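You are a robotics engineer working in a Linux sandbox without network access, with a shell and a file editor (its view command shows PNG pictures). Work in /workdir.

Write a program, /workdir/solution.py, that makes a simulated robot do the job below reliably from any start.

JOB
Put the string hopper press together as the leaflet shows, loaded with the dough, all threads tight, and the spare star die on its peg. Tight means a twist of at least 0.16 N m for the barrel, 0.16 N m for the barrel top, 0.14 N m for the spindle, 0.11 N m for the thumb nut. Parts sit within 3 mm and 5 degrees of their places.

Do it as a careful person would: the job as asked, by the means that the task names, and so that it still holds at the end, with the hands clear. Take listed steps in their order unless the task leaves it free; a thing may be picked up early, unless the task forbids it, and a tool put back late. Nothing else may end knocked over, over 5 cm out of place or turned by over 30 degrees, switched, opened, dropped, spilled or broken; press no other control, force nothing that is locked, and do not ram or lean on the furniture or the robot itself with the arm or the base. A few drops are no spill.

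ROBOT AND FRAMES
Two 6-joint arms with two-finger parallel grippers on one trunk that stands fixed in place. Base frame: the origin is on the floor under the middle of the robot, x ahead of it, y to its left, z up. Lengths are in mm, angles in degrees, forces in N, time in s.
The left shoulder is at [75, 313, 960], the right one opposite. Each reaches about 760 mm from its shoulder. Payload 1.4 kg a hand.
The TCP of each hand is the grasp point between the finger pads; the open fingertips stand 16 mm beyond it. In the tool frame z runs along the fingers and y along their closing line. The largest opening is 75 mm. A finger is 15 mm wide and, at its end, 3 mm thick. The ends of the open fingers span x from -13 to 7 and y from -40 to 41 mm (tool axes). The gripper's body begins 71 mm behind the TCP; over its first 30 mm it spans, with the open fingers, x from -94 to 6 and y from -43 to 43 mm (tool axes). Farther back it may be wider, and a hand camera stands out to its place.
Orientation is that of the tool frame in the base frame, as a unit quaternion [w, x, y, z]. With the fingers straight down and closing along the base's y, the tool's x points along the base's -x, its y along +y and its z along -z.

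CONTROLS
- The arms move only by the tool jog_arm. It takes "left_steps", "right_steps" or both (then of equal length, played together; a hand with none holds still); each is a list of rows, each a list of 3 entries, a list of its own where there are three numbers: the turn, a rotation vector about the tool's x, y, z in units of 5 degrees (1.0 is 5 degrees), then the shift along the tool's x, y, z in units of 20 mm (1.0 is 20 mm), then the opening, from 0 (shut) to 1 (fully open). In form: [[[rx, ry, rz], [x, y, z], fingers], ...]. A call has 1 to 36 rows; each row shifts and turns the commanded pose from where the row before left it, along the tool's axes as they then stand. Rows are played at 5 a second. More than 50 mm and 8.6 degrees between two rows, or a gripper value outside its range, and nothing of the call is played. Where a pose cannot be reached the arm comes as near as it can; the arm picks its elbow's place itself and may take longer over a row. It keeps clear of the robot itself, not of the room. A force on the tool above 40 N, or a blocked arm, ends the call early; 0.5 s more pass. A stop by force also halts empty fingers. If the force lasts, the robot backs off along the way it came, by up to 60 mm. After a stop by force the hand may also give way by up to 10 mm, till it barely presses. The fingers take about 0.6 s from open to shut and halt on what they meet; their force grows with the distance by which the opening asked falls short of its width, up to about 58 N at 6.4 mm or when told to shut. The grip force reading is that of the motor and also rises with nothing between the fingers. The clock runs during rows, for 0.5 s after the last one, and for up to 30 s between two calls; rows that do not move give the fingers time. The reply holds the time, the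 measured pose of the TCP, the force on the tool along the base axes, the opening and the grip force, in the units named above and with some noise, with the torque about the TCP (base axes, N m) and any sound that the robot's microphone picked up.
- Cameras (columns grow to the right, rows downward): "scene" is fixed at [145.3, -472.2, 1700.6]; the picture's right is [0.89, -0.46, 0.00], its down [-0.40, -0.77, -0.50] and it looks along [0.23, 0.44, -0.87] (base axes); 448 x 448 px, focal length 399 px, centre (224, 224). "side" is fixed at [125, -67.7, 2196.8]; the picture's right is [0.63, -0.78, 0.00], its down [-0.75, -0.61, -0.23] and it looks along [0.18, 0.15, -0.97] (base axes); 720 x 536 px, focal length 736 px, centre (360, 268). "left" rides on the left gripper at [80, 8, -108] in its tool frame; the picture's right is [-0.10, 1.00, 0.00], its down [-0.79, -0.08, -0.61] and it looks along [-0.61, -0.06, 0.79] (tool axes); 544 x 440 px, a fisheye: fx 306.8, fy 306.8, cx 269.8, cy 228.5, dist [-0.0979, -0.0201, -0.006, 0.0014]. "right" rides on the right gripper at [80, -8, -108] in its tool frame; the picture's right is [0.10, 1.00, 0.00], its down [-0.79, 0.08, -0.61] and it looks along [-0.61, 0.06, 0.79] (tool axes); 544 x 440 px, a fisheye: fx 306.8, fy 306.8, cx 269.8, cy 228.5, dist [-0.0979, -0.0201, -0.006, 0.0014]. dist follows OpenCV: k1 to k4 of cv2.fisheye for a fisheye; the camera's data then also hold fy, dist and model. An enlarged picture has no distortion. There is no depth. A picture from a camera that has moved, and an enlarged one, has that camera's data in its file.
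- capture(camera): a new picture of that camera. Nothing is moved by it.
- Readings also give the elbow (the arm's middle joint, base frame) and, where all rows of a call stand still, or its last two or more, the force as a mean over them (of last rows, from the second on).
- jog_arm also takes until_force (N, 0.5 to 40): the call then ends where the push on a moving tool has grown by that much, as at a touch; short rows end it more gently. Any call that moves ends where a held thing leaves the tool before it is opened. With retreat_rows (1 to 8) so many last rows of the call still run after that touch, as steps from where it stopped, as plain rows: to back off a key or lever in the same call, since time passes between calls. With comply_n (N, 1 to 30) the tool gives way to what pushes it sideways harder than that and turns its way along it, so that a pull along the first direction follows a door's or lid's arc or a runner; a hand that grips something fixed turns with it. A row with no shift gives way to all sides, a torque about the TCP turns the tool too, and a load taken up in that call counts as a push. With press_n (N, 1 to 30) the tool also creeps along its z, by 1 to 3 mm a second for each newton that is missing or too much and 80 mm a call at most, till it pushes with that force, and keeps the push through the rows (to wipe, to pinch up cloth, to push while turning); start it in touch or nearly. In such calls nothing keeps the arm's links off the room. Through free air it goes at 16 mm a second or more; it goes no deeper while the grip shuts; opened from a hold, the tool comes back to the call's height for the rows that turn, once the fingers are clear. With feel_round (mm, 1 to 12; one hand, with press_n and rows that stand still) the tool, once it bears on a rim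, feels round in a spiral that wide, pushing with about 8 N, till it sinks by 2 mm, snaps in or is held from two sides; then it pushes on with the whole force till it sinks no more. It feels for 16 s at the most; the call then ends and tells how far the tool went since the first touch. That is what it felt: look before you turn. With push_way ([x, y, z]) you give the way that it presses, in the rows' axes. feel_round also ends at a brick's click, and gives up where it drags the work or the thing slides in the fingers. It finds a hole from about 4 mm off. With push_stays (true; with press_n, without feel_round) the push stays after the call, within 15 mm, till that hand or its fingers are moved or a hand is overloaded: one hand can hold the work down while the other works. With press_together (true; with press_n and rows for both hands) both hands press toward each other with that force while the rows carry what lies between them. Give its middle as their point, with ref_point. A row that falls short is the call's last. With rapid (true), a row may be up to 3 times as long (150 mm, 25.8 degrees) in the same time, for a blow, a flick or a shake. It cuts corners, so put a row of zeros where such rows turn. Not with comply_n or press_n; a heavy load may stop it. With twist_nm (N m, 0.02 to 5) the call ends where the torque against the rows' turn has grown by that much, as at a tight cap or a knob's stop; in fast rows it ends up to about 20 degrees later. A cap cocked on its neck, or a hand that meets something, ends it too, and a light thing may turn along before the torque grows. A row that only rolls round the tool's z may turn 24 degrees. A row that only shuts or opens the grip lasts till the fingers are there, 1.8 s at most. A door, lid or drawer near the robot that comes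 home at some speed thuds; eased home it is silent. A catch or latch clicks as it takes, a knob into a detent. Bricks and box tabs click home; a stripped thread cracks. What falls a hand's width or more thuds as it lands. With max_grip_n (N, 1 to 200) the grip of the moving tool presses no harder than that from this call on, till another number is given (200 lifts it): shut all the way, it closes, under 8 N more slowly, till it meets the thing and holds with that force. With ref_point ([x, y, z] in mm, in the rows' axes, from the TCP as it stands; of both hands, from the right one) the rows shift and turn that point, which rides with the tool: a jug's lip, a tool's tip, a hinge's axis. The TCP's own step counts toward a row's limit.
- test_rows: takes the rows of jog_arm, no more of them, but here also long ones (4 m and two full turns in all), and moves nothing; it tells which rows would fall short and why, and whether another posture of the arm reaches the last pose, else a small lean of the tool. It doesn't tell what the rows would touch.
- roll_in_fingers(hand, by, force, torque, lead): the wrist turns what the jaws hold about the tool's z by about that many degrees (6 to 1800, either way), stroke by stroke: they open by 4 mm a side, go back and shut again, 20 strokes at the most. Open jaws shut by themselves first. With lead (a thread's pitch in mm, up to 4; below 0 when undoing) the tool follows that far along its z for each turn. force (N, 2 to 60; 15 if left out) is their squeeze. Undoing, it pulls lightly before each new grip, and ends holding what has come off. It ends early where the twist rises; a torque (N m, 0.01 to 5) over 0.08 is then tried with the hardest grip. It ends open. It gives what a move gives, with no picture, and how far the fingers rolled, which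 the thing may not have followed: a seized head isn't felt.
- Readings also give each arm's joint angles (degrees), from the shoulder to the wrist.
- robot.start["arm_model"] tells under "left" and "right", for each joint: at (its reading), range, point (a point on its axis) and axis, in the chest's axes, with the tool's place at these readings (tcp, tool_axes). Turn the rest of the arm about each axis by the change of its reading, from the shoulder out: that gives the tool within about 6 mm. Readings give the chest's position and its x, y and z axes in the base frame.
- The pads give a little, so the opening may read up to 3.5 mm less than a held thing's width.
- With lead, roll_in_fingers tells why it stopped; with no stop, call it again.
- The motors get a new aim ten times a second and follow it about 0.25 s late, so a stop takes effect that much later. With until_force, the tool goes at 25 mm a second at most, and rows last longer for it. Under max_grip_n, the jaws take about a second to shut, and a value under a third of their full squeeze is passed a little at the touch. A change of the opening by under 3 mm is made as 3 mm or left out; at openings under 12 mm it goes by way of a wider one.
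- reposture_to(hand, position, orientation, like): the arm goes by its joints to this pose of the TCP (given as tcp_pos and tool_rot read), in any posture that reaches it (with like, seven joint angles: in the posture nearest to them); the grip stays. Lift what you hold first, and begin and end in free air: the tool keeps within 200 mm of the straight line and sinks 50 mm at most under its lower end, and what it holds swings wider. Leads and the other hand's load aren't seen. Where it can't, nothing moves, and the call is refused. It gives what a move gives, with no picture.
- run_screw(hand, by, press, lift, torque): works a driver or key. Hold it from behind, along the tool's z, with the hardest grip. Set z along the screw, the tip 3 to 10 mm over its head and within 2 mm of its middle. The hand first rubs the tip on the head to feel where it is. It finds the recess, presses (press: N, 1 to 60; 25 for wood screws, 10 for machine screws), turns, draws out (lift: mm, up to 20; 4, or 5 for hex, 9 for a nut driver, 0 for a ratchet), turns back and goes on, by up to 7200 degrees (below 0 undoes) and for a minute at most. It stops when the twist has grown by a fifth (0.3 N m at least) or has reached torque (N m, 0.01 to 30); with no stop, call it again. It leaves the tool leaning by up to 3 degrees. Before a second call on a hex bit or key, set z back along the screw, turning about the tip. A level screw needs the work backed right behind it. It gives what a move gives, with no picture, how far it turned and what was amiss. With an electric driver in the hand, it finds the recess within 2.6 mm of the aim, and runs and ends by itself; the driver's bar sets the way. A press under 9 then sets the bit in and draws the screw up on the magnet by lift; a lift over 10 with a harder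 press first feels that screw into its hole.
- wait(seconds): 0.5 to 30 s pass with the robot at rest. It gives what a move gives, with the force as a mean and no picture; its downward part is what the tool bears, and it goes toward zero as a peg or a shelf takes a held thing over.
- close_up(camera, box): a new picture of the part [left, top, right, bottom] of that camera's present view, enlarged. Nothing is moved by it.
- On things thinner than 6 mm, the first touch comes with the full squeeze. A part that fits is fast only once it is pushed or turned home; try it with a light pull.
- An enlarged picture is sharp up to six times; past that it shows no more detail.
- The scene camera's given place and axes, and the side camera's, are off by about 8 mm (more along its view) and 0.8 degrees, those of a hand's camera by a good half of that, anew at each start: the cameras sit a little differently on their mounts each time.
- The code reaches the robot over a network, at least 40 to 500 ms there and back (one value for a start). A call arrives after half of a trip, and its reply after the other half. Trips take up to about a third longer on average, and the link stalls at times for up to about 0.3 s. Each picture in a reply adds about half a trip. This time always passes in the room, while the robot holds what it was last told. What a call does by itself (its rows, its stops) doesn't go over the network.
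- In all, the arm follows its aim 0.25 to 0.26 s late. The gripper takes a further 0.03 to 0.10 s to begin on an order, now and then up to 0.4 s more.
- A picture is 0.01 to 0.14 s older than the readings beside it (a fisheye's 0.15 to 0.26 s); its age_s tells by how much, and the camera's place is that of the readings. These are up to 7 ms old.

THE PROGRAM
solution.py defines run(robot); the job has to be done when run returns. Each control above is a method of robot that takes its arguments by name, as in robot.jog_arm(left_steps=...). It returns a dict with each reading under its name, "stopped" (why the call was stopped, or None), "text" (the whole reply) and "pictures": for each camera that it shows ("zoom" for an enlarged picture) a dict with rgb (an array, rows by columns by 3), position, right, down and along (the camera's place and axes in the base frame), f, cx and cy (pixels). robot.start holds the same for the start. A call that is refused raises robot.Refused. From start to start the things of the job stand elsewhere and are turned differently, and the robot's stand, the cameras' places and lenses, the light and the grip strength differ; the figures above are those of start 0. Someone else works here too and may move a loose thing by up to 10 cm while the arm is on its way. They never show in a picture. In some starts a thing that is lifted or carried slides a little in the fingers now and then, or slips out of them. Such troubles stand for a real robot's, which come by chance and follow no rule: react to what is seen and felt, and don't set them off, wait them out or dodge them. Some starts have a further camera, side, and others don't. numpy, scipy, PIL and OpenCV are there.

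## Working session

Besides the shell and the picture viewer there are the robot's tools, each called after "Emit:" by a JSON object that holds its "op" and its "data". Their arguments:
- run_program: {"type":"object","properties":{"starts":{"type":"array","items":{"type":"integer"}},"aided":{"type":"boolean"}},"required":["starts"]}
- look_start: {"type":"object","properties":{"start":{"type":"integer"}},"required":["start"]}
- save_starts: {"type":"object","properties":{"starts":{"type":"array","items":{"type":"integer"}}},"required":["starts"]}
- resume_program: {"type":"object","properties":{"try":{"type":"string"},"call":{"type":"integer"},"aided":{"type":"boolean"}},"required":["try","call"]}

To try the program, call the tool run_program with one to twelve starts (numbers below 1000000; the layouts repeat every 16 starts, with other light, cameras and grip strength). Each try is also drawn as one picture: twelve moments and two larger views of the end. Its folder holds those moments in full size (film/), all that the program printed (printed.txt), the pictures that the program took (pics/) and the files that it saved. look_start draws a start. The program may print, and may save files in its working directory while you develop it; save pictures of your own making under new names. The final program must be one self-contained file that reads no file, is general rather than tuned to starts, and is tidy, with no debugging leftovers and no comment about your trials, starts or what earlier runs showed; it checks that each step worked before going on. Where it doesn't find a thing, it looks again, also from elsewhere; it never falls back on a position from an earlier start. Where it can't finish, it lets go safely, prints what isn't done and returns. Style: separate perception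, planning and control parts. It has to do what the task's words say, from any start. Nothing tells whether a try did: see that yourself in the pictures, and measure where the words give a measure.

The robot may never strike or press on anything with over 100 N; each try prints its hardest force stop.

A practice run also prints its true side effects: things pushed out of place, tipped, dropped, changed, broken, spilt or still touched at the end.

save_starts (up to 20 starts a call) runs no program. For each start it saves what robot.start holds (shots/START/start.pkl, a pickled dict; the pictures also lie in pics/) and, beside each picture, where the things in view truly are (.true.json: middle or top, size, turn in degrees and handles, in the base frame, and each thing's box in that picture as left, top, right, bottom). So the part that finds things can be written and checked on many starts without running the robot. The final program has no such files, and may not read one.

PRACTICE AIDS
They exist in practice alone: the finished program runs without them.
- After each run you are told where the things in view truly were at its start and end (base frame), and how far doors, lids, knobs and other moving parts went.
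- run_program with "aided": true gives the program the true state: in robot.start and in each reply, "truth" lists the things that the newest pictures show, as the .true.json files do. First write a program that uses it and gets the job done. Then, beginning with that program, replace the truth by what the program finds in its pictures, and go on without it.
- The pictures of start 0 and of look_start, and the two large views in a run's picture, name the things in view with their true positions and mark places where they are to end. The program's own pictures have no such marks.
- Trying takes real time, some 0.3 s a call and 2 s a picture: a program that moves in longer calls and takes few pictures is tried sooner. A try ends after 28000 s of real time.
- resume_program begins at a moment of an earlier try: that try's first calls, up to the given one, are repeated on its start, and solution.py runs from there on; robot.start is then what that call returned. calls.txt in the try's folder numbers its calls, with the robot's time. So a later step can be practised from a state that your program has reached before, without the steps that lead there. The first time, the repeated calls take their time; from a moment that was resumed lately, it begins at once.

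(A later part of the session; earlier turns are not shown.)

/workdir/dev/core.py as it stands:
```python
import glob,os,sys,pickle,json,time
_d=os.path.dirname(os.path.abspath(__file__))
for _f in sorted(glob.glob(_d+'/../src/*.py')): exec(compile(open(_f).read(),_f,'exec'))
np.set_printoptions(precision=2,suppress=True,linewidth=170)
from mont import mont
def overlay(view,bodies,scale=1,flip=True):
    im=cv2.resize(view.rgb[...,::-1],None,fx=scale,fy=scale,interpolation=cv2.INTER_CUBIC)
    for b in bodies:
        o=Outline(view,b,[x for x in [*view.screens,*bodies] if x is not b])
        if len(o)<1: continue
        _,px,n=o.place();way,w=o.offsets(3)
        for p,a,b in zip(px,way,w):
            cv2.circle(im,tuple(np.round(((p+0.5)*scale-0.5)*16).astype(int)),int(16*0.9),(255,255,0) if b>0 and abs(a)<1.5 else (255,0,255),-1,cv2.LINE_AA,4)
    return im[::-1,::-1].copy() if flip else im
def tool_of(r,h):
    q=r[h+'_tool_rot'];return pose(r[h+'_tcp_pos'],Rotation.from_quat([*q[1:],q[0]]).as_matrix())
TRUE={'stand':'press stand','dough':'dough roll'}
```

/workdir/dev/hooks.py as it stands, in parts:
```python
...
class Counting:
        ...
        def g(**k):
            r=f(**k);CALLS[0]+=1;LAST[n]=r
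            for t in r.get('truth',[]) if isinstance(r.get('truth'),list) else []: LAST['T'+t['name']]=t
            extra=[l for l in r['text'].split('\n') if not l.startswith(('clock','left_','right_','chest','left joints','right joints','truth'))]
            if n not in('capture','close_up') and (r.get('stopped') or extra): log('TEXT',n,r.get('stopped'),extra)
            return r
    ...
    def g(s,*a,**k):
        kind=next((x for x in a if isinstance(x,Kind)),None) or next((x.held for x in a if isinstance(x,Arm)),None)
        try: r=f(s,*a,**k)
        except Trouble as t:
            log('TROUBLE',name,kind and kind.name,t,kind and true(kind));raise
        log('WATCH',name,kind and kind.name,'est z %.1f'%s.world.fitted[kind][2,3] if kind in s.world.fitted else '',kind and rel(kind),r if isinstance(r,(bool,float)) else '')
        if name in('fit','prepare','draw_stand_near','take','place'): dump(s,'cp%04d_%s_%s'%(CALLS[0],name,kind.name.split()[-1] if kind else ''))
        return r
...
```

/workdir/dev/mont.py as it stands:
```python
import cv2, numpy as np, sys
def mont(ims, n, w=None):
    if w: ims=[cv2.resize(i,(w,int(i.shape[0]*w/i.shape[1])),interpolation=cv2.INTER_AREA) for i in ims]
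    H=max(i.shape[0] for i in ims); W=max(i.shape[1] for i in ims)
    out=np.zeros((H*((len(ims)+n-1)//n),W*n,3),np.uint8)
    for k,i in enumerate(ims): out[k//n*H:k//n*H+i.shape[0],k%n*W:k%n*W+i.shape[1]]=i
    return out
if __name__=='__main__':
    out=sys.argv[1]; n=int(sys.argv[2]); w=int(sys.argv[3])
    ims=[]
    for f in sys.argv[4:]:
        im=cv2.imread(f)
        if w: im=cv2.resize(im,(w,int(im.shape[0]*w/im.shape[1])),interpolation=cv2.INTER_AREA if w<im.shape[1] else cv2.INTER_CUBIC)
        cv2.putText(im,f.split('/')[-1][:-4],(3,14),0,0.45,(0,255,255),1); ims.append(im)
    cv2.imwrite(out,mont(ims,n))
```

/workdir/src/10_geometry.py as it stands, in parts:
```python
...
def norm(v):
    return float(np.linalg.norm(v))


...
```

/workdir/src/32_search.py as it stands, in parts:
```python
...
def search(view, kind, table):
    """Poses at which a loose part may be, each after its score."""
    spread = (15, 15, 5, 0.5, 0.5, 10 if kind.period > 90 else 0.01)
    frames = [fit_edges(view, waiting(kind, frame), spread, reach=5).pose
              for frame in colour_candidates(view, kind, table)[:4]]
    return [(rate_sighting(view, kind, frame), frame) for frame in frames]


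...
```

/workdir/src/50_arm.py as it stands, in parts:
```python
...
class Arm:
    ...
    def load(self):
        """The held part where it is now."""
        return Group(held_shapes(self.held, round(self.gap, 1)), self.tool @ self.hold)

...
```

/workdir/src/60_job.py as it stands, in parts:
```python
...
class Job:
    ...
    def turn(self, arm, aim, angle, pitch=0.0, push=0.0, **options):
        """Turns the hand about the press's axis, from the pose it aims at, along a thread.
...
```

```bash
cd /workdir/runs; awk -F'[][]' '$2>=884 && $2<=941' 048_start4/dev.log | cut -c1-230 | sed 's/ sd .*//; s/ t[0-9]* / /; s/lag.*gap/gap/; s/f \[.*m \[/m [/' ; awk -F'[][]' '$2>=59 && $2<=60 || $2>=66 && $2<=67' 048_start4/dev.log | grep fit | cut -c1-100; python3 ../dev/mont.py /tmp/m.png 4 400 048_start4/v0060.jpg 048_start4/v0067.jpg 048_start4/v0097.jpg $(grep -m1 "TROUBLE take star" 048_start10/dev.log | awk -F'[][]' '{printf "048_start10/v%04d.jpg",$2}')
```

```text
[884] l settle<grip_anew tip [368.4 162.2 972.7] gap 35.9 0.1 m [-0.04, -0.02, 0.01]
[885] l settle<grip_anew tip [371.4 162.  974.5] gap 35.9 0.0 m [0.0, 0.07, -0.06]
[886] l settle<grip_anew tip [375.9 162.4 978.8] gap 35.9 0.0 m [-0.01, 0.01, -0.02]
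[887] l set_gap<grip tip [375.2 162.7 980.2] gap 20.8 44.3 m [0.05, 0.18, -0.02]
[888] l swing<turn tip [372.7 160.3 978.5] gap 20.8 44.0 m [-0.12, -0.16, 0.03]
[889] l set_gap<screw_home tip [372.2 160.7 978.5] gap 35.9 0.1 m [-0.1, -0.09, 0.05]
[890] l swing<grip_anew tip [368.  162.4 975.5] gap 35.9 0.1 m [-0.06, 0.02, -0.04]
[891] l settle<grip_anew tip [370.9 162.5 967.9] gap 35.9 0.1 m [-0.01, 0.07, -0.04]
[892] l settle<grip_anew tip [369.4 162.1 972.3] gap 35.9 0.0 m [0.02, -0.07, 0.03]
[893] l settle<grip_anew tip [371.  162.  972.7] gap 35.9 0.1 m [0.0, 0.07, -0.02]
[894] l settle<grip_anew tip [380.8 160.4 983.7] gap 35.9 0.0 m [0.01, 0.06, 0.04]
[895] TEXT jog_arm stopped in row 3 (left hand): the held thing left the tool; the commanded pose is now the measured one ['stopped in row 3 (left hand): the held thing left the tool; the commanded pose is now the measured one']
[895] l set_gap<grip tip [375.9 162.3 990.2] gap 11.2 0.0 m [0.0, -0.04, 0.01]
[896] l send<set_gap tip [375.9 162.3 990.2] gap 11.2 0.1 m [0.0, 0.02, 0.0]
[896] TROUBLE screw_home thumb nut the fingers did not close on the thumb nut ([384.0, 158.0, 974.0], [962.0, 986.0], 101.0, 0)
[897] l relax<step_back tip [375.9 162.3 990.2] gap 11.2 0.1 m [0.02, 0.04, -0.02]
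[898] l set_gap<step_back tip [375.9 162.3 990.2] gap 21.1 0.1 m [-0.01, -0.02, -0.02]
[899] l follow<slide tip [ 370.1  159.8 1019.4] gap 21.1 0.1 m [-0.01, -0.01, -0.04]
[899] WATCH step_back None  None 
[900] l follow<travel tip [ 370.3  157.5 1003.7] gap 44.2 0.1 m [0.02, -0.08, 0.01]
[901] fit fix_hand sup 0.90 d [0.07 0.75 0.09 0.08 0.06 0.52]
[901] fit fix_height sup 0.93 d [-0.03  0.26 -0.47 -0.13  0.02 -0.  ]
[901] WATCH see_thread thumb nut est z 242.3 off [1. 0.] z 242 yaw 62 tilt 0 stand [383. 158.] 39 
[902] l follow<slide tip [373.3 163.2 975.6] gap 44.2 0.0 m [0.06, 0.09, 0.06]
[903] l swing<grip_anew tip [373.6 162.1 975.9] gap 44.2 0.0 m [0.03, -0.01, 0.02]
[904] l set_gap<grip tip [373.2 161.4 976.3] gap 20.6 44.1 m [-0.05, 0.07, -0.03]
[905] l swing<turn tip [372.9 163.2 976.3] gap 20.6 43.1 m [0.24, 0.16, 0.06]
[906] l set_gap<screw_home tip [372.8 163.2 976.2] gap 35.5 0.1 m [-0.03, 0.07, 0.02]
[907] l swing<grip_anew tip [373.3 163.3 975.9] gap 35.5 0.0 m [-0.02, -0.04, -0.05]
[908] l set_gap<grip tip [373.5 163.5 976. ] gap 20.7 43.8 m [-0.01, -0.03, -0.05]
[909] l swing<turn tip [373.2 163.6 975.8] gap 20.7 44.0 m [0.02, -0.03, 0.12]
[910] l swing<turn tip [373.  163.1 975.8] gap 20.7 44.5 m [0.03, 0.08, 0.1]
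[911] l swing<turn tip [373.  163.1 975.8] gap 20.7 43.9 m [0.02, 0.04, 0.08]
[912] l swing<turn tip [373.  163.4 975.9] gap 20.7 43.6 m [0.16, 0.03, 0.1]
[913] l swing<turn tip [373.  163.7 976. ] gap 20.7 44.1 m [0.2, -0.01, 0.11]
[914] l swing<turn tip [372.8 163.5 975.9] gap 20.7 44.4 m [0.05, 0.06, 0.05]
[915] l swing<turn tip [372.7 163.5 975.8] gap 20.7 43.9 m [0.0, 0.09, 0.09]
[916] l swing<turn tip [372.8 163.7 975.9] gap 20.7 44.2 m [0.14, 0.04, 0.12]
[917] l swing<turn tip [372.6 163.6 975.8] gap 20.7 43.9 m [0.02, 0.03, 0.12]
[918] l swing<turn tip [372.7 163.6 975.8] gap 20.7 43.8 m [0.04, 0.07, 0.11]
[919] l swing<turn tip [372.8 163.7 975.9] gap 20.7 44.2 m [0.18, 0.01, 0.11]
[920] l swing<turn tip [373.  164.  976.1] gap 20.7 44.0 m [0.13, -0.03, 0.14]
[921] l swing<turn tip [372.9 164.  976. ] gap 20.7 43.9 m [0.14, 0.06, 0.16]
[922] l swing<turn tip [373. 164. 976.] gap 20.7 43.7 m [0.12, -0.03, 0.19]
[923] l swing<turn tip [373.  163.8 976. ] gap 20.7 44.2 m [0.0, -0.05, 0.25]
[924] l swing<turn tip [373.  163.8 976. ] gap 20.7 44.2 m [0.09, -0.12, 0.24]
[925] l swing<turn tip [372.9 163.6 976. ] gap 20.7 43.6 m [-0.01, -0.01, 0.31]
[926] l swing<turn tip [373.4 163.2 975.7] gap 20.7 43.7 m [0.02, 0.0, 0.28]
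[927] l swing<turn tip [373.8 163.2 975.8] gap 20.6 43.4 m [0.05, 0.03, 0.25]
[928] l swing<turn tip [374.1 163.  975.9] gap 20.4 42.6 m [-0.02, -0.04, 0.18]
[929] l swing<turn tip [374.4 162.8 975.9] gap 20.4 42.6 m [0.0, -0.05, 0.18]
[930] l swing<turn tip [374.5 162.8 975.7] gap 20.2 41.7 m [-0.01, -0.03, 0.16]
[931] l swing<turn tip [374.3 162.9 975.7] gap 20.2 41.4 m [-0.04, -0.1, 0.24]
[932] l swing<turn tip [374.4 162.7 975.8] gap 20.2 41.3 m [-0.01, -0.09, 0.31]
[933] l swing<turn tip [374.4 163.2 975.7] gap 20.2 41.1 m [-0.1, -0.07, 0.02]
[933] WATCH tighten thumb nut est z 242.1 off [1. 0.] z 242 yaw -42 tilt 0 stand [383. 158.] 39 True
[934] l set_gap<screw_home tip [374.5 163.6 975.7] gap 36.1 0.0 m [-0.02, -0.02, 0.01]
[935] l follow<slide tip [372.4 165.7 991.7] gap 36.1 0.1 m [-0.01, -0.04, 0.05]
[936] fit fix_hand sup 0.88 d [ 0.69  0.88 -0.28 -0.12 -0.03  0.34]
[936] fit find_in_seat sup 0.98 d [-0.03 -0.16 -0.23  0.31  0.11  0.  ]
[936] WATCH confirm thumb nut est z 242.0 off [1. 0.] z 242 yaw -42 tilt 0 stand [383. 158.] 39 
[937] l follow<slide tip [ 369.8  166.  1006.9] gap 36.1 0.1 m [-0.02, 0.0, 0.05]
[937] WATCH screw_home thumb nut est z 242.0 off [1. 0.] z 242 yaw -42 tilt 0 stand [383. 158.] 39 
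[937] WATCH fit thumb nut est z 242.0 off [1. 0.] z 242 yaw -42 tilt 0 stand [383. 158.] 39 
[937] CHECKPOINT cp0937_fit_nut 937 real 2101s
[938] l relax<step_back tip [ 369.8  166.  1007. ] gap 36.1 0.2 m [-0.02, -0.02, 0.03]
[939] l set_gap<step_back tip [ 369.7  165.9 1007. ] gap 46.2 0.1 m [0.0, -0.02, -0.01]
[940] l follow<slide tip [ 366.1  169.1 1036.8] gap 46.2 0.1 m [-0.07, -0.06, 0.05]
[940] WATCH step_back None  None 
[941] l follow<travel tip [303.1 414.8 950.2] gap 46.2 0.1 m [-0.08, 0.07, -0.06]
[941] calls 941 real 2105s
[60] fit fix_part sup 0.46 d [-2.78 -8.12  1.06 -0.09  0.15  0.  ] sd [0.22 0.13 0.36 0.35 0.3  0.01
[67] fit fix_part sup 0.19 d [-9.46 -6.84 -2.31 -0.01  0.01 -0.  ] sd [0.39 0.19 0.73 0.38 0.4  0.01
```

View /tmp/m.png

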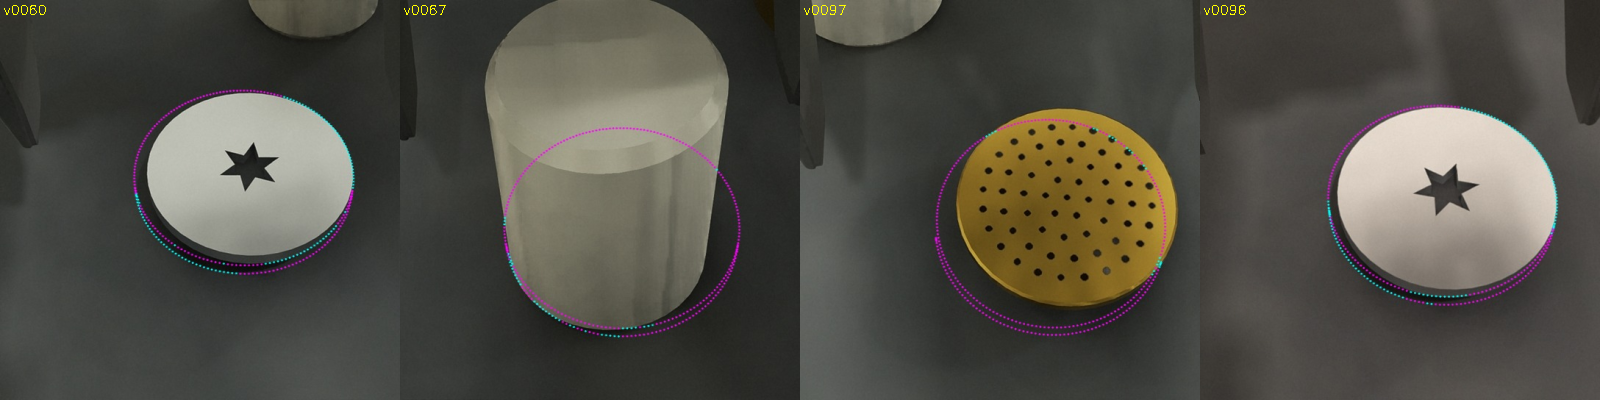

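```bash
cd /workdir/runs; awk -F'[][]' '$2>=872 && $2<=897' 048_start4/dev.log | cut -c1-230 | sed 's/ sd .*//; s/ t[0-9]* / /; s/gap.*//' ; grep -c "settle<grip_anew" 048_start*/dev.log; grep -c "swing<grip_anew" 048_start*/dev.log; cd ../dev; python3 - <<'E'
from core import *
d=pickle.load(open('../runs/048_start4/cp0937_fit_nut.pkl','rb'));print(d['arms']['left'][0]['joints'])
E
```

```text
[872] l set_
[873] l swing<grip_anew tip [367.8 161.4 977.8] lag [-0.61  1.49 -2.49  1.34  0.1   0.07] mv [ -1.9   -2.35   1.59  -1.18  22.33 157.59] 
[874] l settle<grip_anew tip [371.2 161.8 971.5] lag [-0.12  0.39 -1.91  0.86  0.59 -0.06] mv [ 0.12 -0.39  1.91 -2.42  0.75  0.06] 
[875] l settle<grip_anew tip [378.6 160.7 983.6] lag [-0.21  0.68 -2.17  1.03  0.07 -0.32] mv [ 0.1  -2.29  0.26 -1.98  0.74  0.26] 
[876] l settle<grip_anew tip [369.8 161.5 973.5] lag [-0.59  1.83 -3.08  1.92 -0.21 -0.58] mv [-0.52  2.58 -1.05  3.01 -1.79 -0.22] 
[877] l settle<grip_anew tip [371.6 162.4 974. ] lag [-0.32  0.23 -1.77  0.83 -0.02 -0.07] mv [ 0.32 -1.5   1.77 -2.03  1.08  0.07] 
[878] l set_
[879] l swing<turn tip [373.7 162.9 972.7] lag [-0.11  1.83 -2.37  2.21 -0.07 -0.84] mv [   1.95    3.68   -4.44    4.38  -22.81 -157.41] 
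[880] l set_
[881] l swing<grip_anew tip [368.8 161.4 977.3] lag [-0.63  1.63 -2.69  1.73  0.04 -0.01] mv [ -2.07  -2.41   1.77  -1.24  22.17 157.6 ] 
[882] fit fix_hand sup 0.86 d [ 0.28  0.68 -0.06  0.05 -0.08  0.25]
[882] fit fix_height sup 0.94 d [ 0.1   0.06 -0.34 -0.1  -0.03 -0.  ]
[882] WATCH see_thread thumb nut est z 242.7 off [1. 0.] z 242 yaw -134 tilt 0 stand [383. 158.] 39 
[883] l settle<grip_anew tip [370.8 163.1 969.8] lag [-0.31  0.25 -2.    0.79 -0.02 -0.01] mv [ 0.31 -0.25  2.   -2.09  1.36  0.01] 
[884] l settle<grip_anew tip [368.4 162.2 972.7] lag [-0.76  1.94 -3.2   1.8  -0.48 -0.46] mv [-0.41  0.06 -0.72  1.08 -1.29  0.  ] 
[885] l settle<grip_anew tip [371.4 162.  974.5] lag [-0.3   0.09 -1.36  0.43  0.18 -0.19] mv [ 0.3  -1.43  1.36 -1.95  0.87  0.19] 
[886] l settle<grip_anew tip [375.9 162.4 978.8] lag [-0.34  0.18 -1.93  0.57  0.04 -0.35] mv [ 0.04 -1.16  0.56 -1.46  0.71  0.17] 
[887] l set_
[888] l swing<turn tip [372.7 160.3 978.5] lag [-0.15  1.93 -2.49  2.31  0.14 -0.79] mv [   1.38    6.95   -8.6     8.53  -25.38 -158.07] 
[889] l set_
[890] l swing<grip_anew tip [368.  162.4 975.5] lag [-0.5   1.84 -3.26  2.04  0.13  0.15] mv [ -1.83  -4.04   5.94  -4.71  23.55 157.6 ] 
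[891] l settle<grip_anew tip [370.9 162.5 967.9] lag [-0.3   0.28 -2.05  0.89  0.12 -0.2 ] mv [ 0.3  -0.28  2.05 -2.46  0.9   0.2 ] 
[892] l settle<grip_anew tip [369.4 162.1 972.3] lag [-0.56  1.96 -3.22  2.04 -0.21 -0.41] mv [-0.41  0.32 -1.37  1.57 -1.06 -0.21] 
[893] l settle<grip_anew tip [371.  162.  972.7] lag [-0.33  0.49 -2.2   1.17  0.16 -0.07] mv [ 0.33 -1.82  2.2  -2.49  0.78  0.07] 
[894] l settle<grip_anew tip [380.8 160.4 983.7] lag [-0.28  0.48 -2.05  1.13  0.17 -0.24] mv [-0.05 -1.7  -0.15 -2.11  0.64  0.18] 
[895] TEXT jog_arm stopped in row 3 (left hand): the held thing left the tool; the commanded pose is now the measured one ['stopped in row 3 (left hand): the held thing left the tool; the commanded pose is now the measured one']
[895] l set_
[896] l send<set_
[896] TROUBLE screw_home thumb nut the fingers did not close on the thumb nut ([384.0, 158.0, 974.0], [962.0, 986.0], 101.0, 0)
[897] l relax<step_back tip [375.9 162.3 990.2] lag [0. 0. 0. 0. 0. 0.] mv [0. 0. 0. 0. 0. 0.] 
048_start1/dev.log:7
048_start10/dev.log:9
048_start4/dev.log:94
048_start6/dev.log:0
048_start8/dev.log:0
048_start9/dev.log:5
048_start1/dev.log:21
048_start10/dev.log:12
048_start4/dev.log:34
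048_start6/dev.log:0
048_start8/dev.log:0
048_start9/dev.log:5
[ 24.65  15.35  76.09  76.15  84.8  -24.71]
```

```bash
cd /workdir/runs; python3 - <<'E'
import re,numpy as np
np.set_printoptions(precision=1,suppress=True,linewidth=170)
for run in ('048_start4','048_start1'):
  for side in 'lr':
    rows=[]
    for l in open(run+'/dev.log'):
        m=re.match(r'\[(\d+)\] '+side+r' (\S+) t\d+ tip \[(.*?)\] lag \[(.*?)\] mv \[(.*?)\]',l)
        if m: rows.append((int(m[1]),m[2],*[np.array(m[i].split(),float) for i in (3,4,5)]))
        elif 'TEXT' in l and side=='l': print(run,l[:110].strip())
    F=np.array([0.3, 0.75, 0.6, 0.45, 0.4, 0.38])
    big=[r for r in rows if r[1].startswith('follow') and np.abs(r[4][1:4]).min()>1.5]
    print(run,side,' '.join('%d:%.1f'%(r[0],r[3][2]-F[2]*np.sign(r[4][2])) for r in big if r[1].endswith('slide')))
E
```

```text
048_start4 [895] TEXT jog_arm stopped in row 3 (left hand): the held thing left the tool; the commanded pose is now the m
048_start4 l 56:0.2 75:-0.5 100:-0.1 125:-0.6 139:0.0 144:0.3 171:-0.1 174:-0.3 248:-0.7 253:-0.2 281:-0.8 285:-1.6 302:-1.1 305:-1.3
048_start4 r 364:-0.1 370:0.1 390:-2.0
048_start1 [126] TEXT jog_arm stopped in row 3 (left hand): the held thing left the tool; the commanded pose is now the m
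048_start1 l 94:0.2 120:-0.3 130:0.0 150:-0.1 203:-0.7 260:-0.3 275:0.1 316:-0.2 344:0.4
048_start1 r 160:0.7 309:-0.4 311:-0.2 396:0.4 403:0.2 413:0.6 1231:1.4 1297:0.9
```

```bash
cd /workdir/runs; grep "CLAIMS\|TROUBLE" 048_start4/dev.log | head -14 | cut -c1-190; sed -n 10,13p 049_start6/calls.txt; grep -h "fit fit_hold" 0[34]*/dev.log | python3 -c "
import sys,re,numpy as np
D=np.array([[float(x) for x in re.search(r'd \[(.*?)\]',l)[1].split()]+[float(l.split()[4])] for l in sys.stdin])
print(len(D));m=np.linalg.norm(D[:,:3],axis=1);a=np.linalg.norm(D[:,3:5],axis=1);print(np.percentile(m,[50,90,99,100]),np.percentile(a,[50,90,99,100]),np.percentile(D[:,6],[0,1,10,50]))"
```

```text
[20] CLAIMS star die 0.92(30) barrel 0.59(465) dough 0.80(30) barrel top 0.79(33) thumb nut 0.28(358)
[22] CLAIMS star die 0.92(28) brass die 0.75(24) barrel 0.57(32) dough 0.79(29) piston 0.25(667) barrel top 0.76(31) spindle 0.34(757) thumb nut 0.33(357)
[41] CLAIMS star die 0.92(28) brass die 0.75(24) dough 0.79(29) barrel top 0.76(31) barrel 0.70(5) piston 0.79(6) spindle 0.61(4) cross handle 0.69(6) thumb nut 0.62(5)
[60] TROUBLE take star die the star die is not where it was ([366.0, 456.0, 735.0], [734.0, 737.0], -89.0, 0)
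[65] CLAIMS piston 0.79(6) spindle 0.61(4) cross handle 0.69(6) thumb nut 0.62(5) star die 0.71(67) brass die 0.75(24) barrel 0.70(5) dough 0.63(93) barrel top 0.81(18)
[67] TROUBLE take star die the star die is not where it was ([366.0, 456.0, 735.0], [734.0, 737.0], -89.0, 0)
[72] CLAIMS piston 0.79(6) spindle 0.61(4) cross handle 0.69(6) thumb nut 0.62(5) star die 0.55(17) brass die 0.75(24) barrel 0.70(5) dough 0.73(17) barrel top 0.83(18)
[97] TROUBLE take brass die the brass die is not where it was ([367.0, 351.0, 735.0], [734.0, 737.0], -89.0, 0)
[102] CLAIMS piston 0.79(6) spindle 0.61(4) cross handle 0.69(6) thumb nut 0.62(5) brass die 0.40(16) barrel 0.70(5) dough 0.68(17) barrel top 0.78(18)
[104] CLAIMS piston 0.79(6) spindle 0.61(4) cross handle 0.69(6) thumb nut 0.62(5) barrel 0.70(5) brass die 0.42(15) dough 0.76(16) barrel top 0.78(17)
[106] CLAIMS piston 0.79(6) spindle 0.61(4) thumb nut 0.62(5) brass die 0.46(17) barrel 0.70(5) dough 0.79(17) barrel top 0.83(18) cross handle 0.69(6)
[108] CLAIMS piston 0.79(6) spindle 0.61(4) thumb nut 0.62(5) brass die 0.49(16) barrel 0.70(5) dough 0.77(16) barrel top 0.79(17) cross handle 0.69(6)
[110] CLAIMS piston 0.55(6) spindle 0.61(4) brass die 0.49(16) barrel 0.65(11) dough 0.77(14) barrel top 0.79(15) cross handle 0.69(6) thumb nut 0.62(5)
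[113] CLAIMS brass die 0.49(16) barrel 0.73(9) dough 0.77(14) piston 0.73(8) barrel top 0.79(15) spindle 0.59(8) cross handle 0.77(8) thumb nut 0.69(7)
10 24.6 s close_up
11 29.0 s jog_arm
12 29.3 s close_up
13 32.6 s jog_arm
463
[ 0.84445249  2.23022629  3.96000704 10.68986436] [0.56568542 1.16550337 2.46405543 3.76378799] [0.39   0.6124 0.79   0.98  ]
```

```bash
cd /workdir/runs; python3 - <<'E'
import re,glob,numpy as np
for f in sorted(glob.glob('0[34]*/dev.log')):
    cur=[];g=[]
    for l in open(f):
        m=re.search(r'swing<turn.*gap (\S+) (\S+) .* m \[.*, (\S+)\]',l)
        if m: cur.append(float(m[3]));g.append((float(m[1]),float(m[2])))
        elif 'WATCH tighten' in l: print(f[:11],l.split()[3:5],l.split()[-1],g[0],g[-1][0],' '.join('%d'%round(100*x) for x in cur[-22:]));cur=[];g=[]
        elif 'set_gap' in l: cur=[];g=[]
E
```

```text
033_start0/ ['spindle', 'est'] 0) (22.7, 34.5) 22.7 23 22 24 28 28 29 31 6
035_start0/ ['thumb', 'nut'] 0) (20.5, 32.4) 20.3 11 14 17 24 27 -12
039_start10 ['barrel', 'est'] True (52.8, 37.1) 52.8 9 11 12 9 11 11 11 11 14 23 24 26 25 32 34 36 33 34 37 40 49 10
039_start11 ['barrel', 'est'] True (52.0, 36.9) 51.7 12 8 11 9 10 13 11 14 17 15 24 27 27 30 28 35 36 38 37 38 69 34
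039_start11 ['barrel', 'top'] True (59.8, 35.9) 59.8 11 14 12 6 16 14 18 18 20 27 25 26 32 29 37 36 40 9
039_start11 ['spindle', 'est'] True (22.9, 35.7) 22.6 19 17 22 21 20 23 22 13 18 22 24 25 32 29 33 33 34 34 37 32 43 13
039_start11 ['thumb', 'nut'] True (20.8, 41.3) 20.3 14 11 8 11 7 10 9 7 16 18 16 24 27 25 17 17 10 17 23 -10
048_start1/ ['barrel', 'est'] True (52.5, 37.1) 52.5 9 8 13 12 15 12 13 12 13 18 21 26 26 27 29 34 34 35 38 34 45 9
048_start1/ ['barrel', 'top'] True (59.6, 37.4) 59.6 9 10 9 6 13 15 15 20 18 21 23 26 29 30 30 36 33 37 38 5
048_start1/ ['spindle', 'est'] True (22.6, 35.3) 22.6 8 4 7 12 12 18 13 16 18 19 19 24 24 23 24 26 29 32 29 34 36 7
048_start10 ['barrel', 'est'] True (52.8, 36.8) 52.6 8 12 11 8 11 14 20 21 19 24 25 25 30 29 38 37 1
048_start10 ['barrel', 'top'] True (59.8, 36.0) 59.8 13 12 11 14 12 12 13 24 22 17 27 26 29 33 32 37 37 38 39 5
048_start4/ ['barrel', 'est'] True (52.0, 40.3) 52.0 9 11 7 13 12 14 11 7 13 9 5 10 19 22 23 26 25 30 36 34 39 7
048_start4/ ['barrel', 'top'] True (59.8, 40.0) 59.8 7 9 12 12 9 10 16 21 22 21 28 31 27 31 31 38 39 -5
048_start4/ ['spindle', 'est'] True (22.8, 37.9) 22.6 8 10 16 17 15 17 15 27 23 25 27 29 31 34 31 32 36 35 35 36 36 7
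048_start4/ ['thumb', 'nut'] True (20.7, 44.0) 20.2 10 11 5 9 12 12 11 11 14 16 19 25 24 31 28 25 18 18 16 24 31 2
048_start9/ ['barrel', 'est'] True (52.0, 36.4) 51.9 11 15 13 9 14 9 14 20 18 24 21 26 28 29 29 31 36 37 31 36 54 24
```

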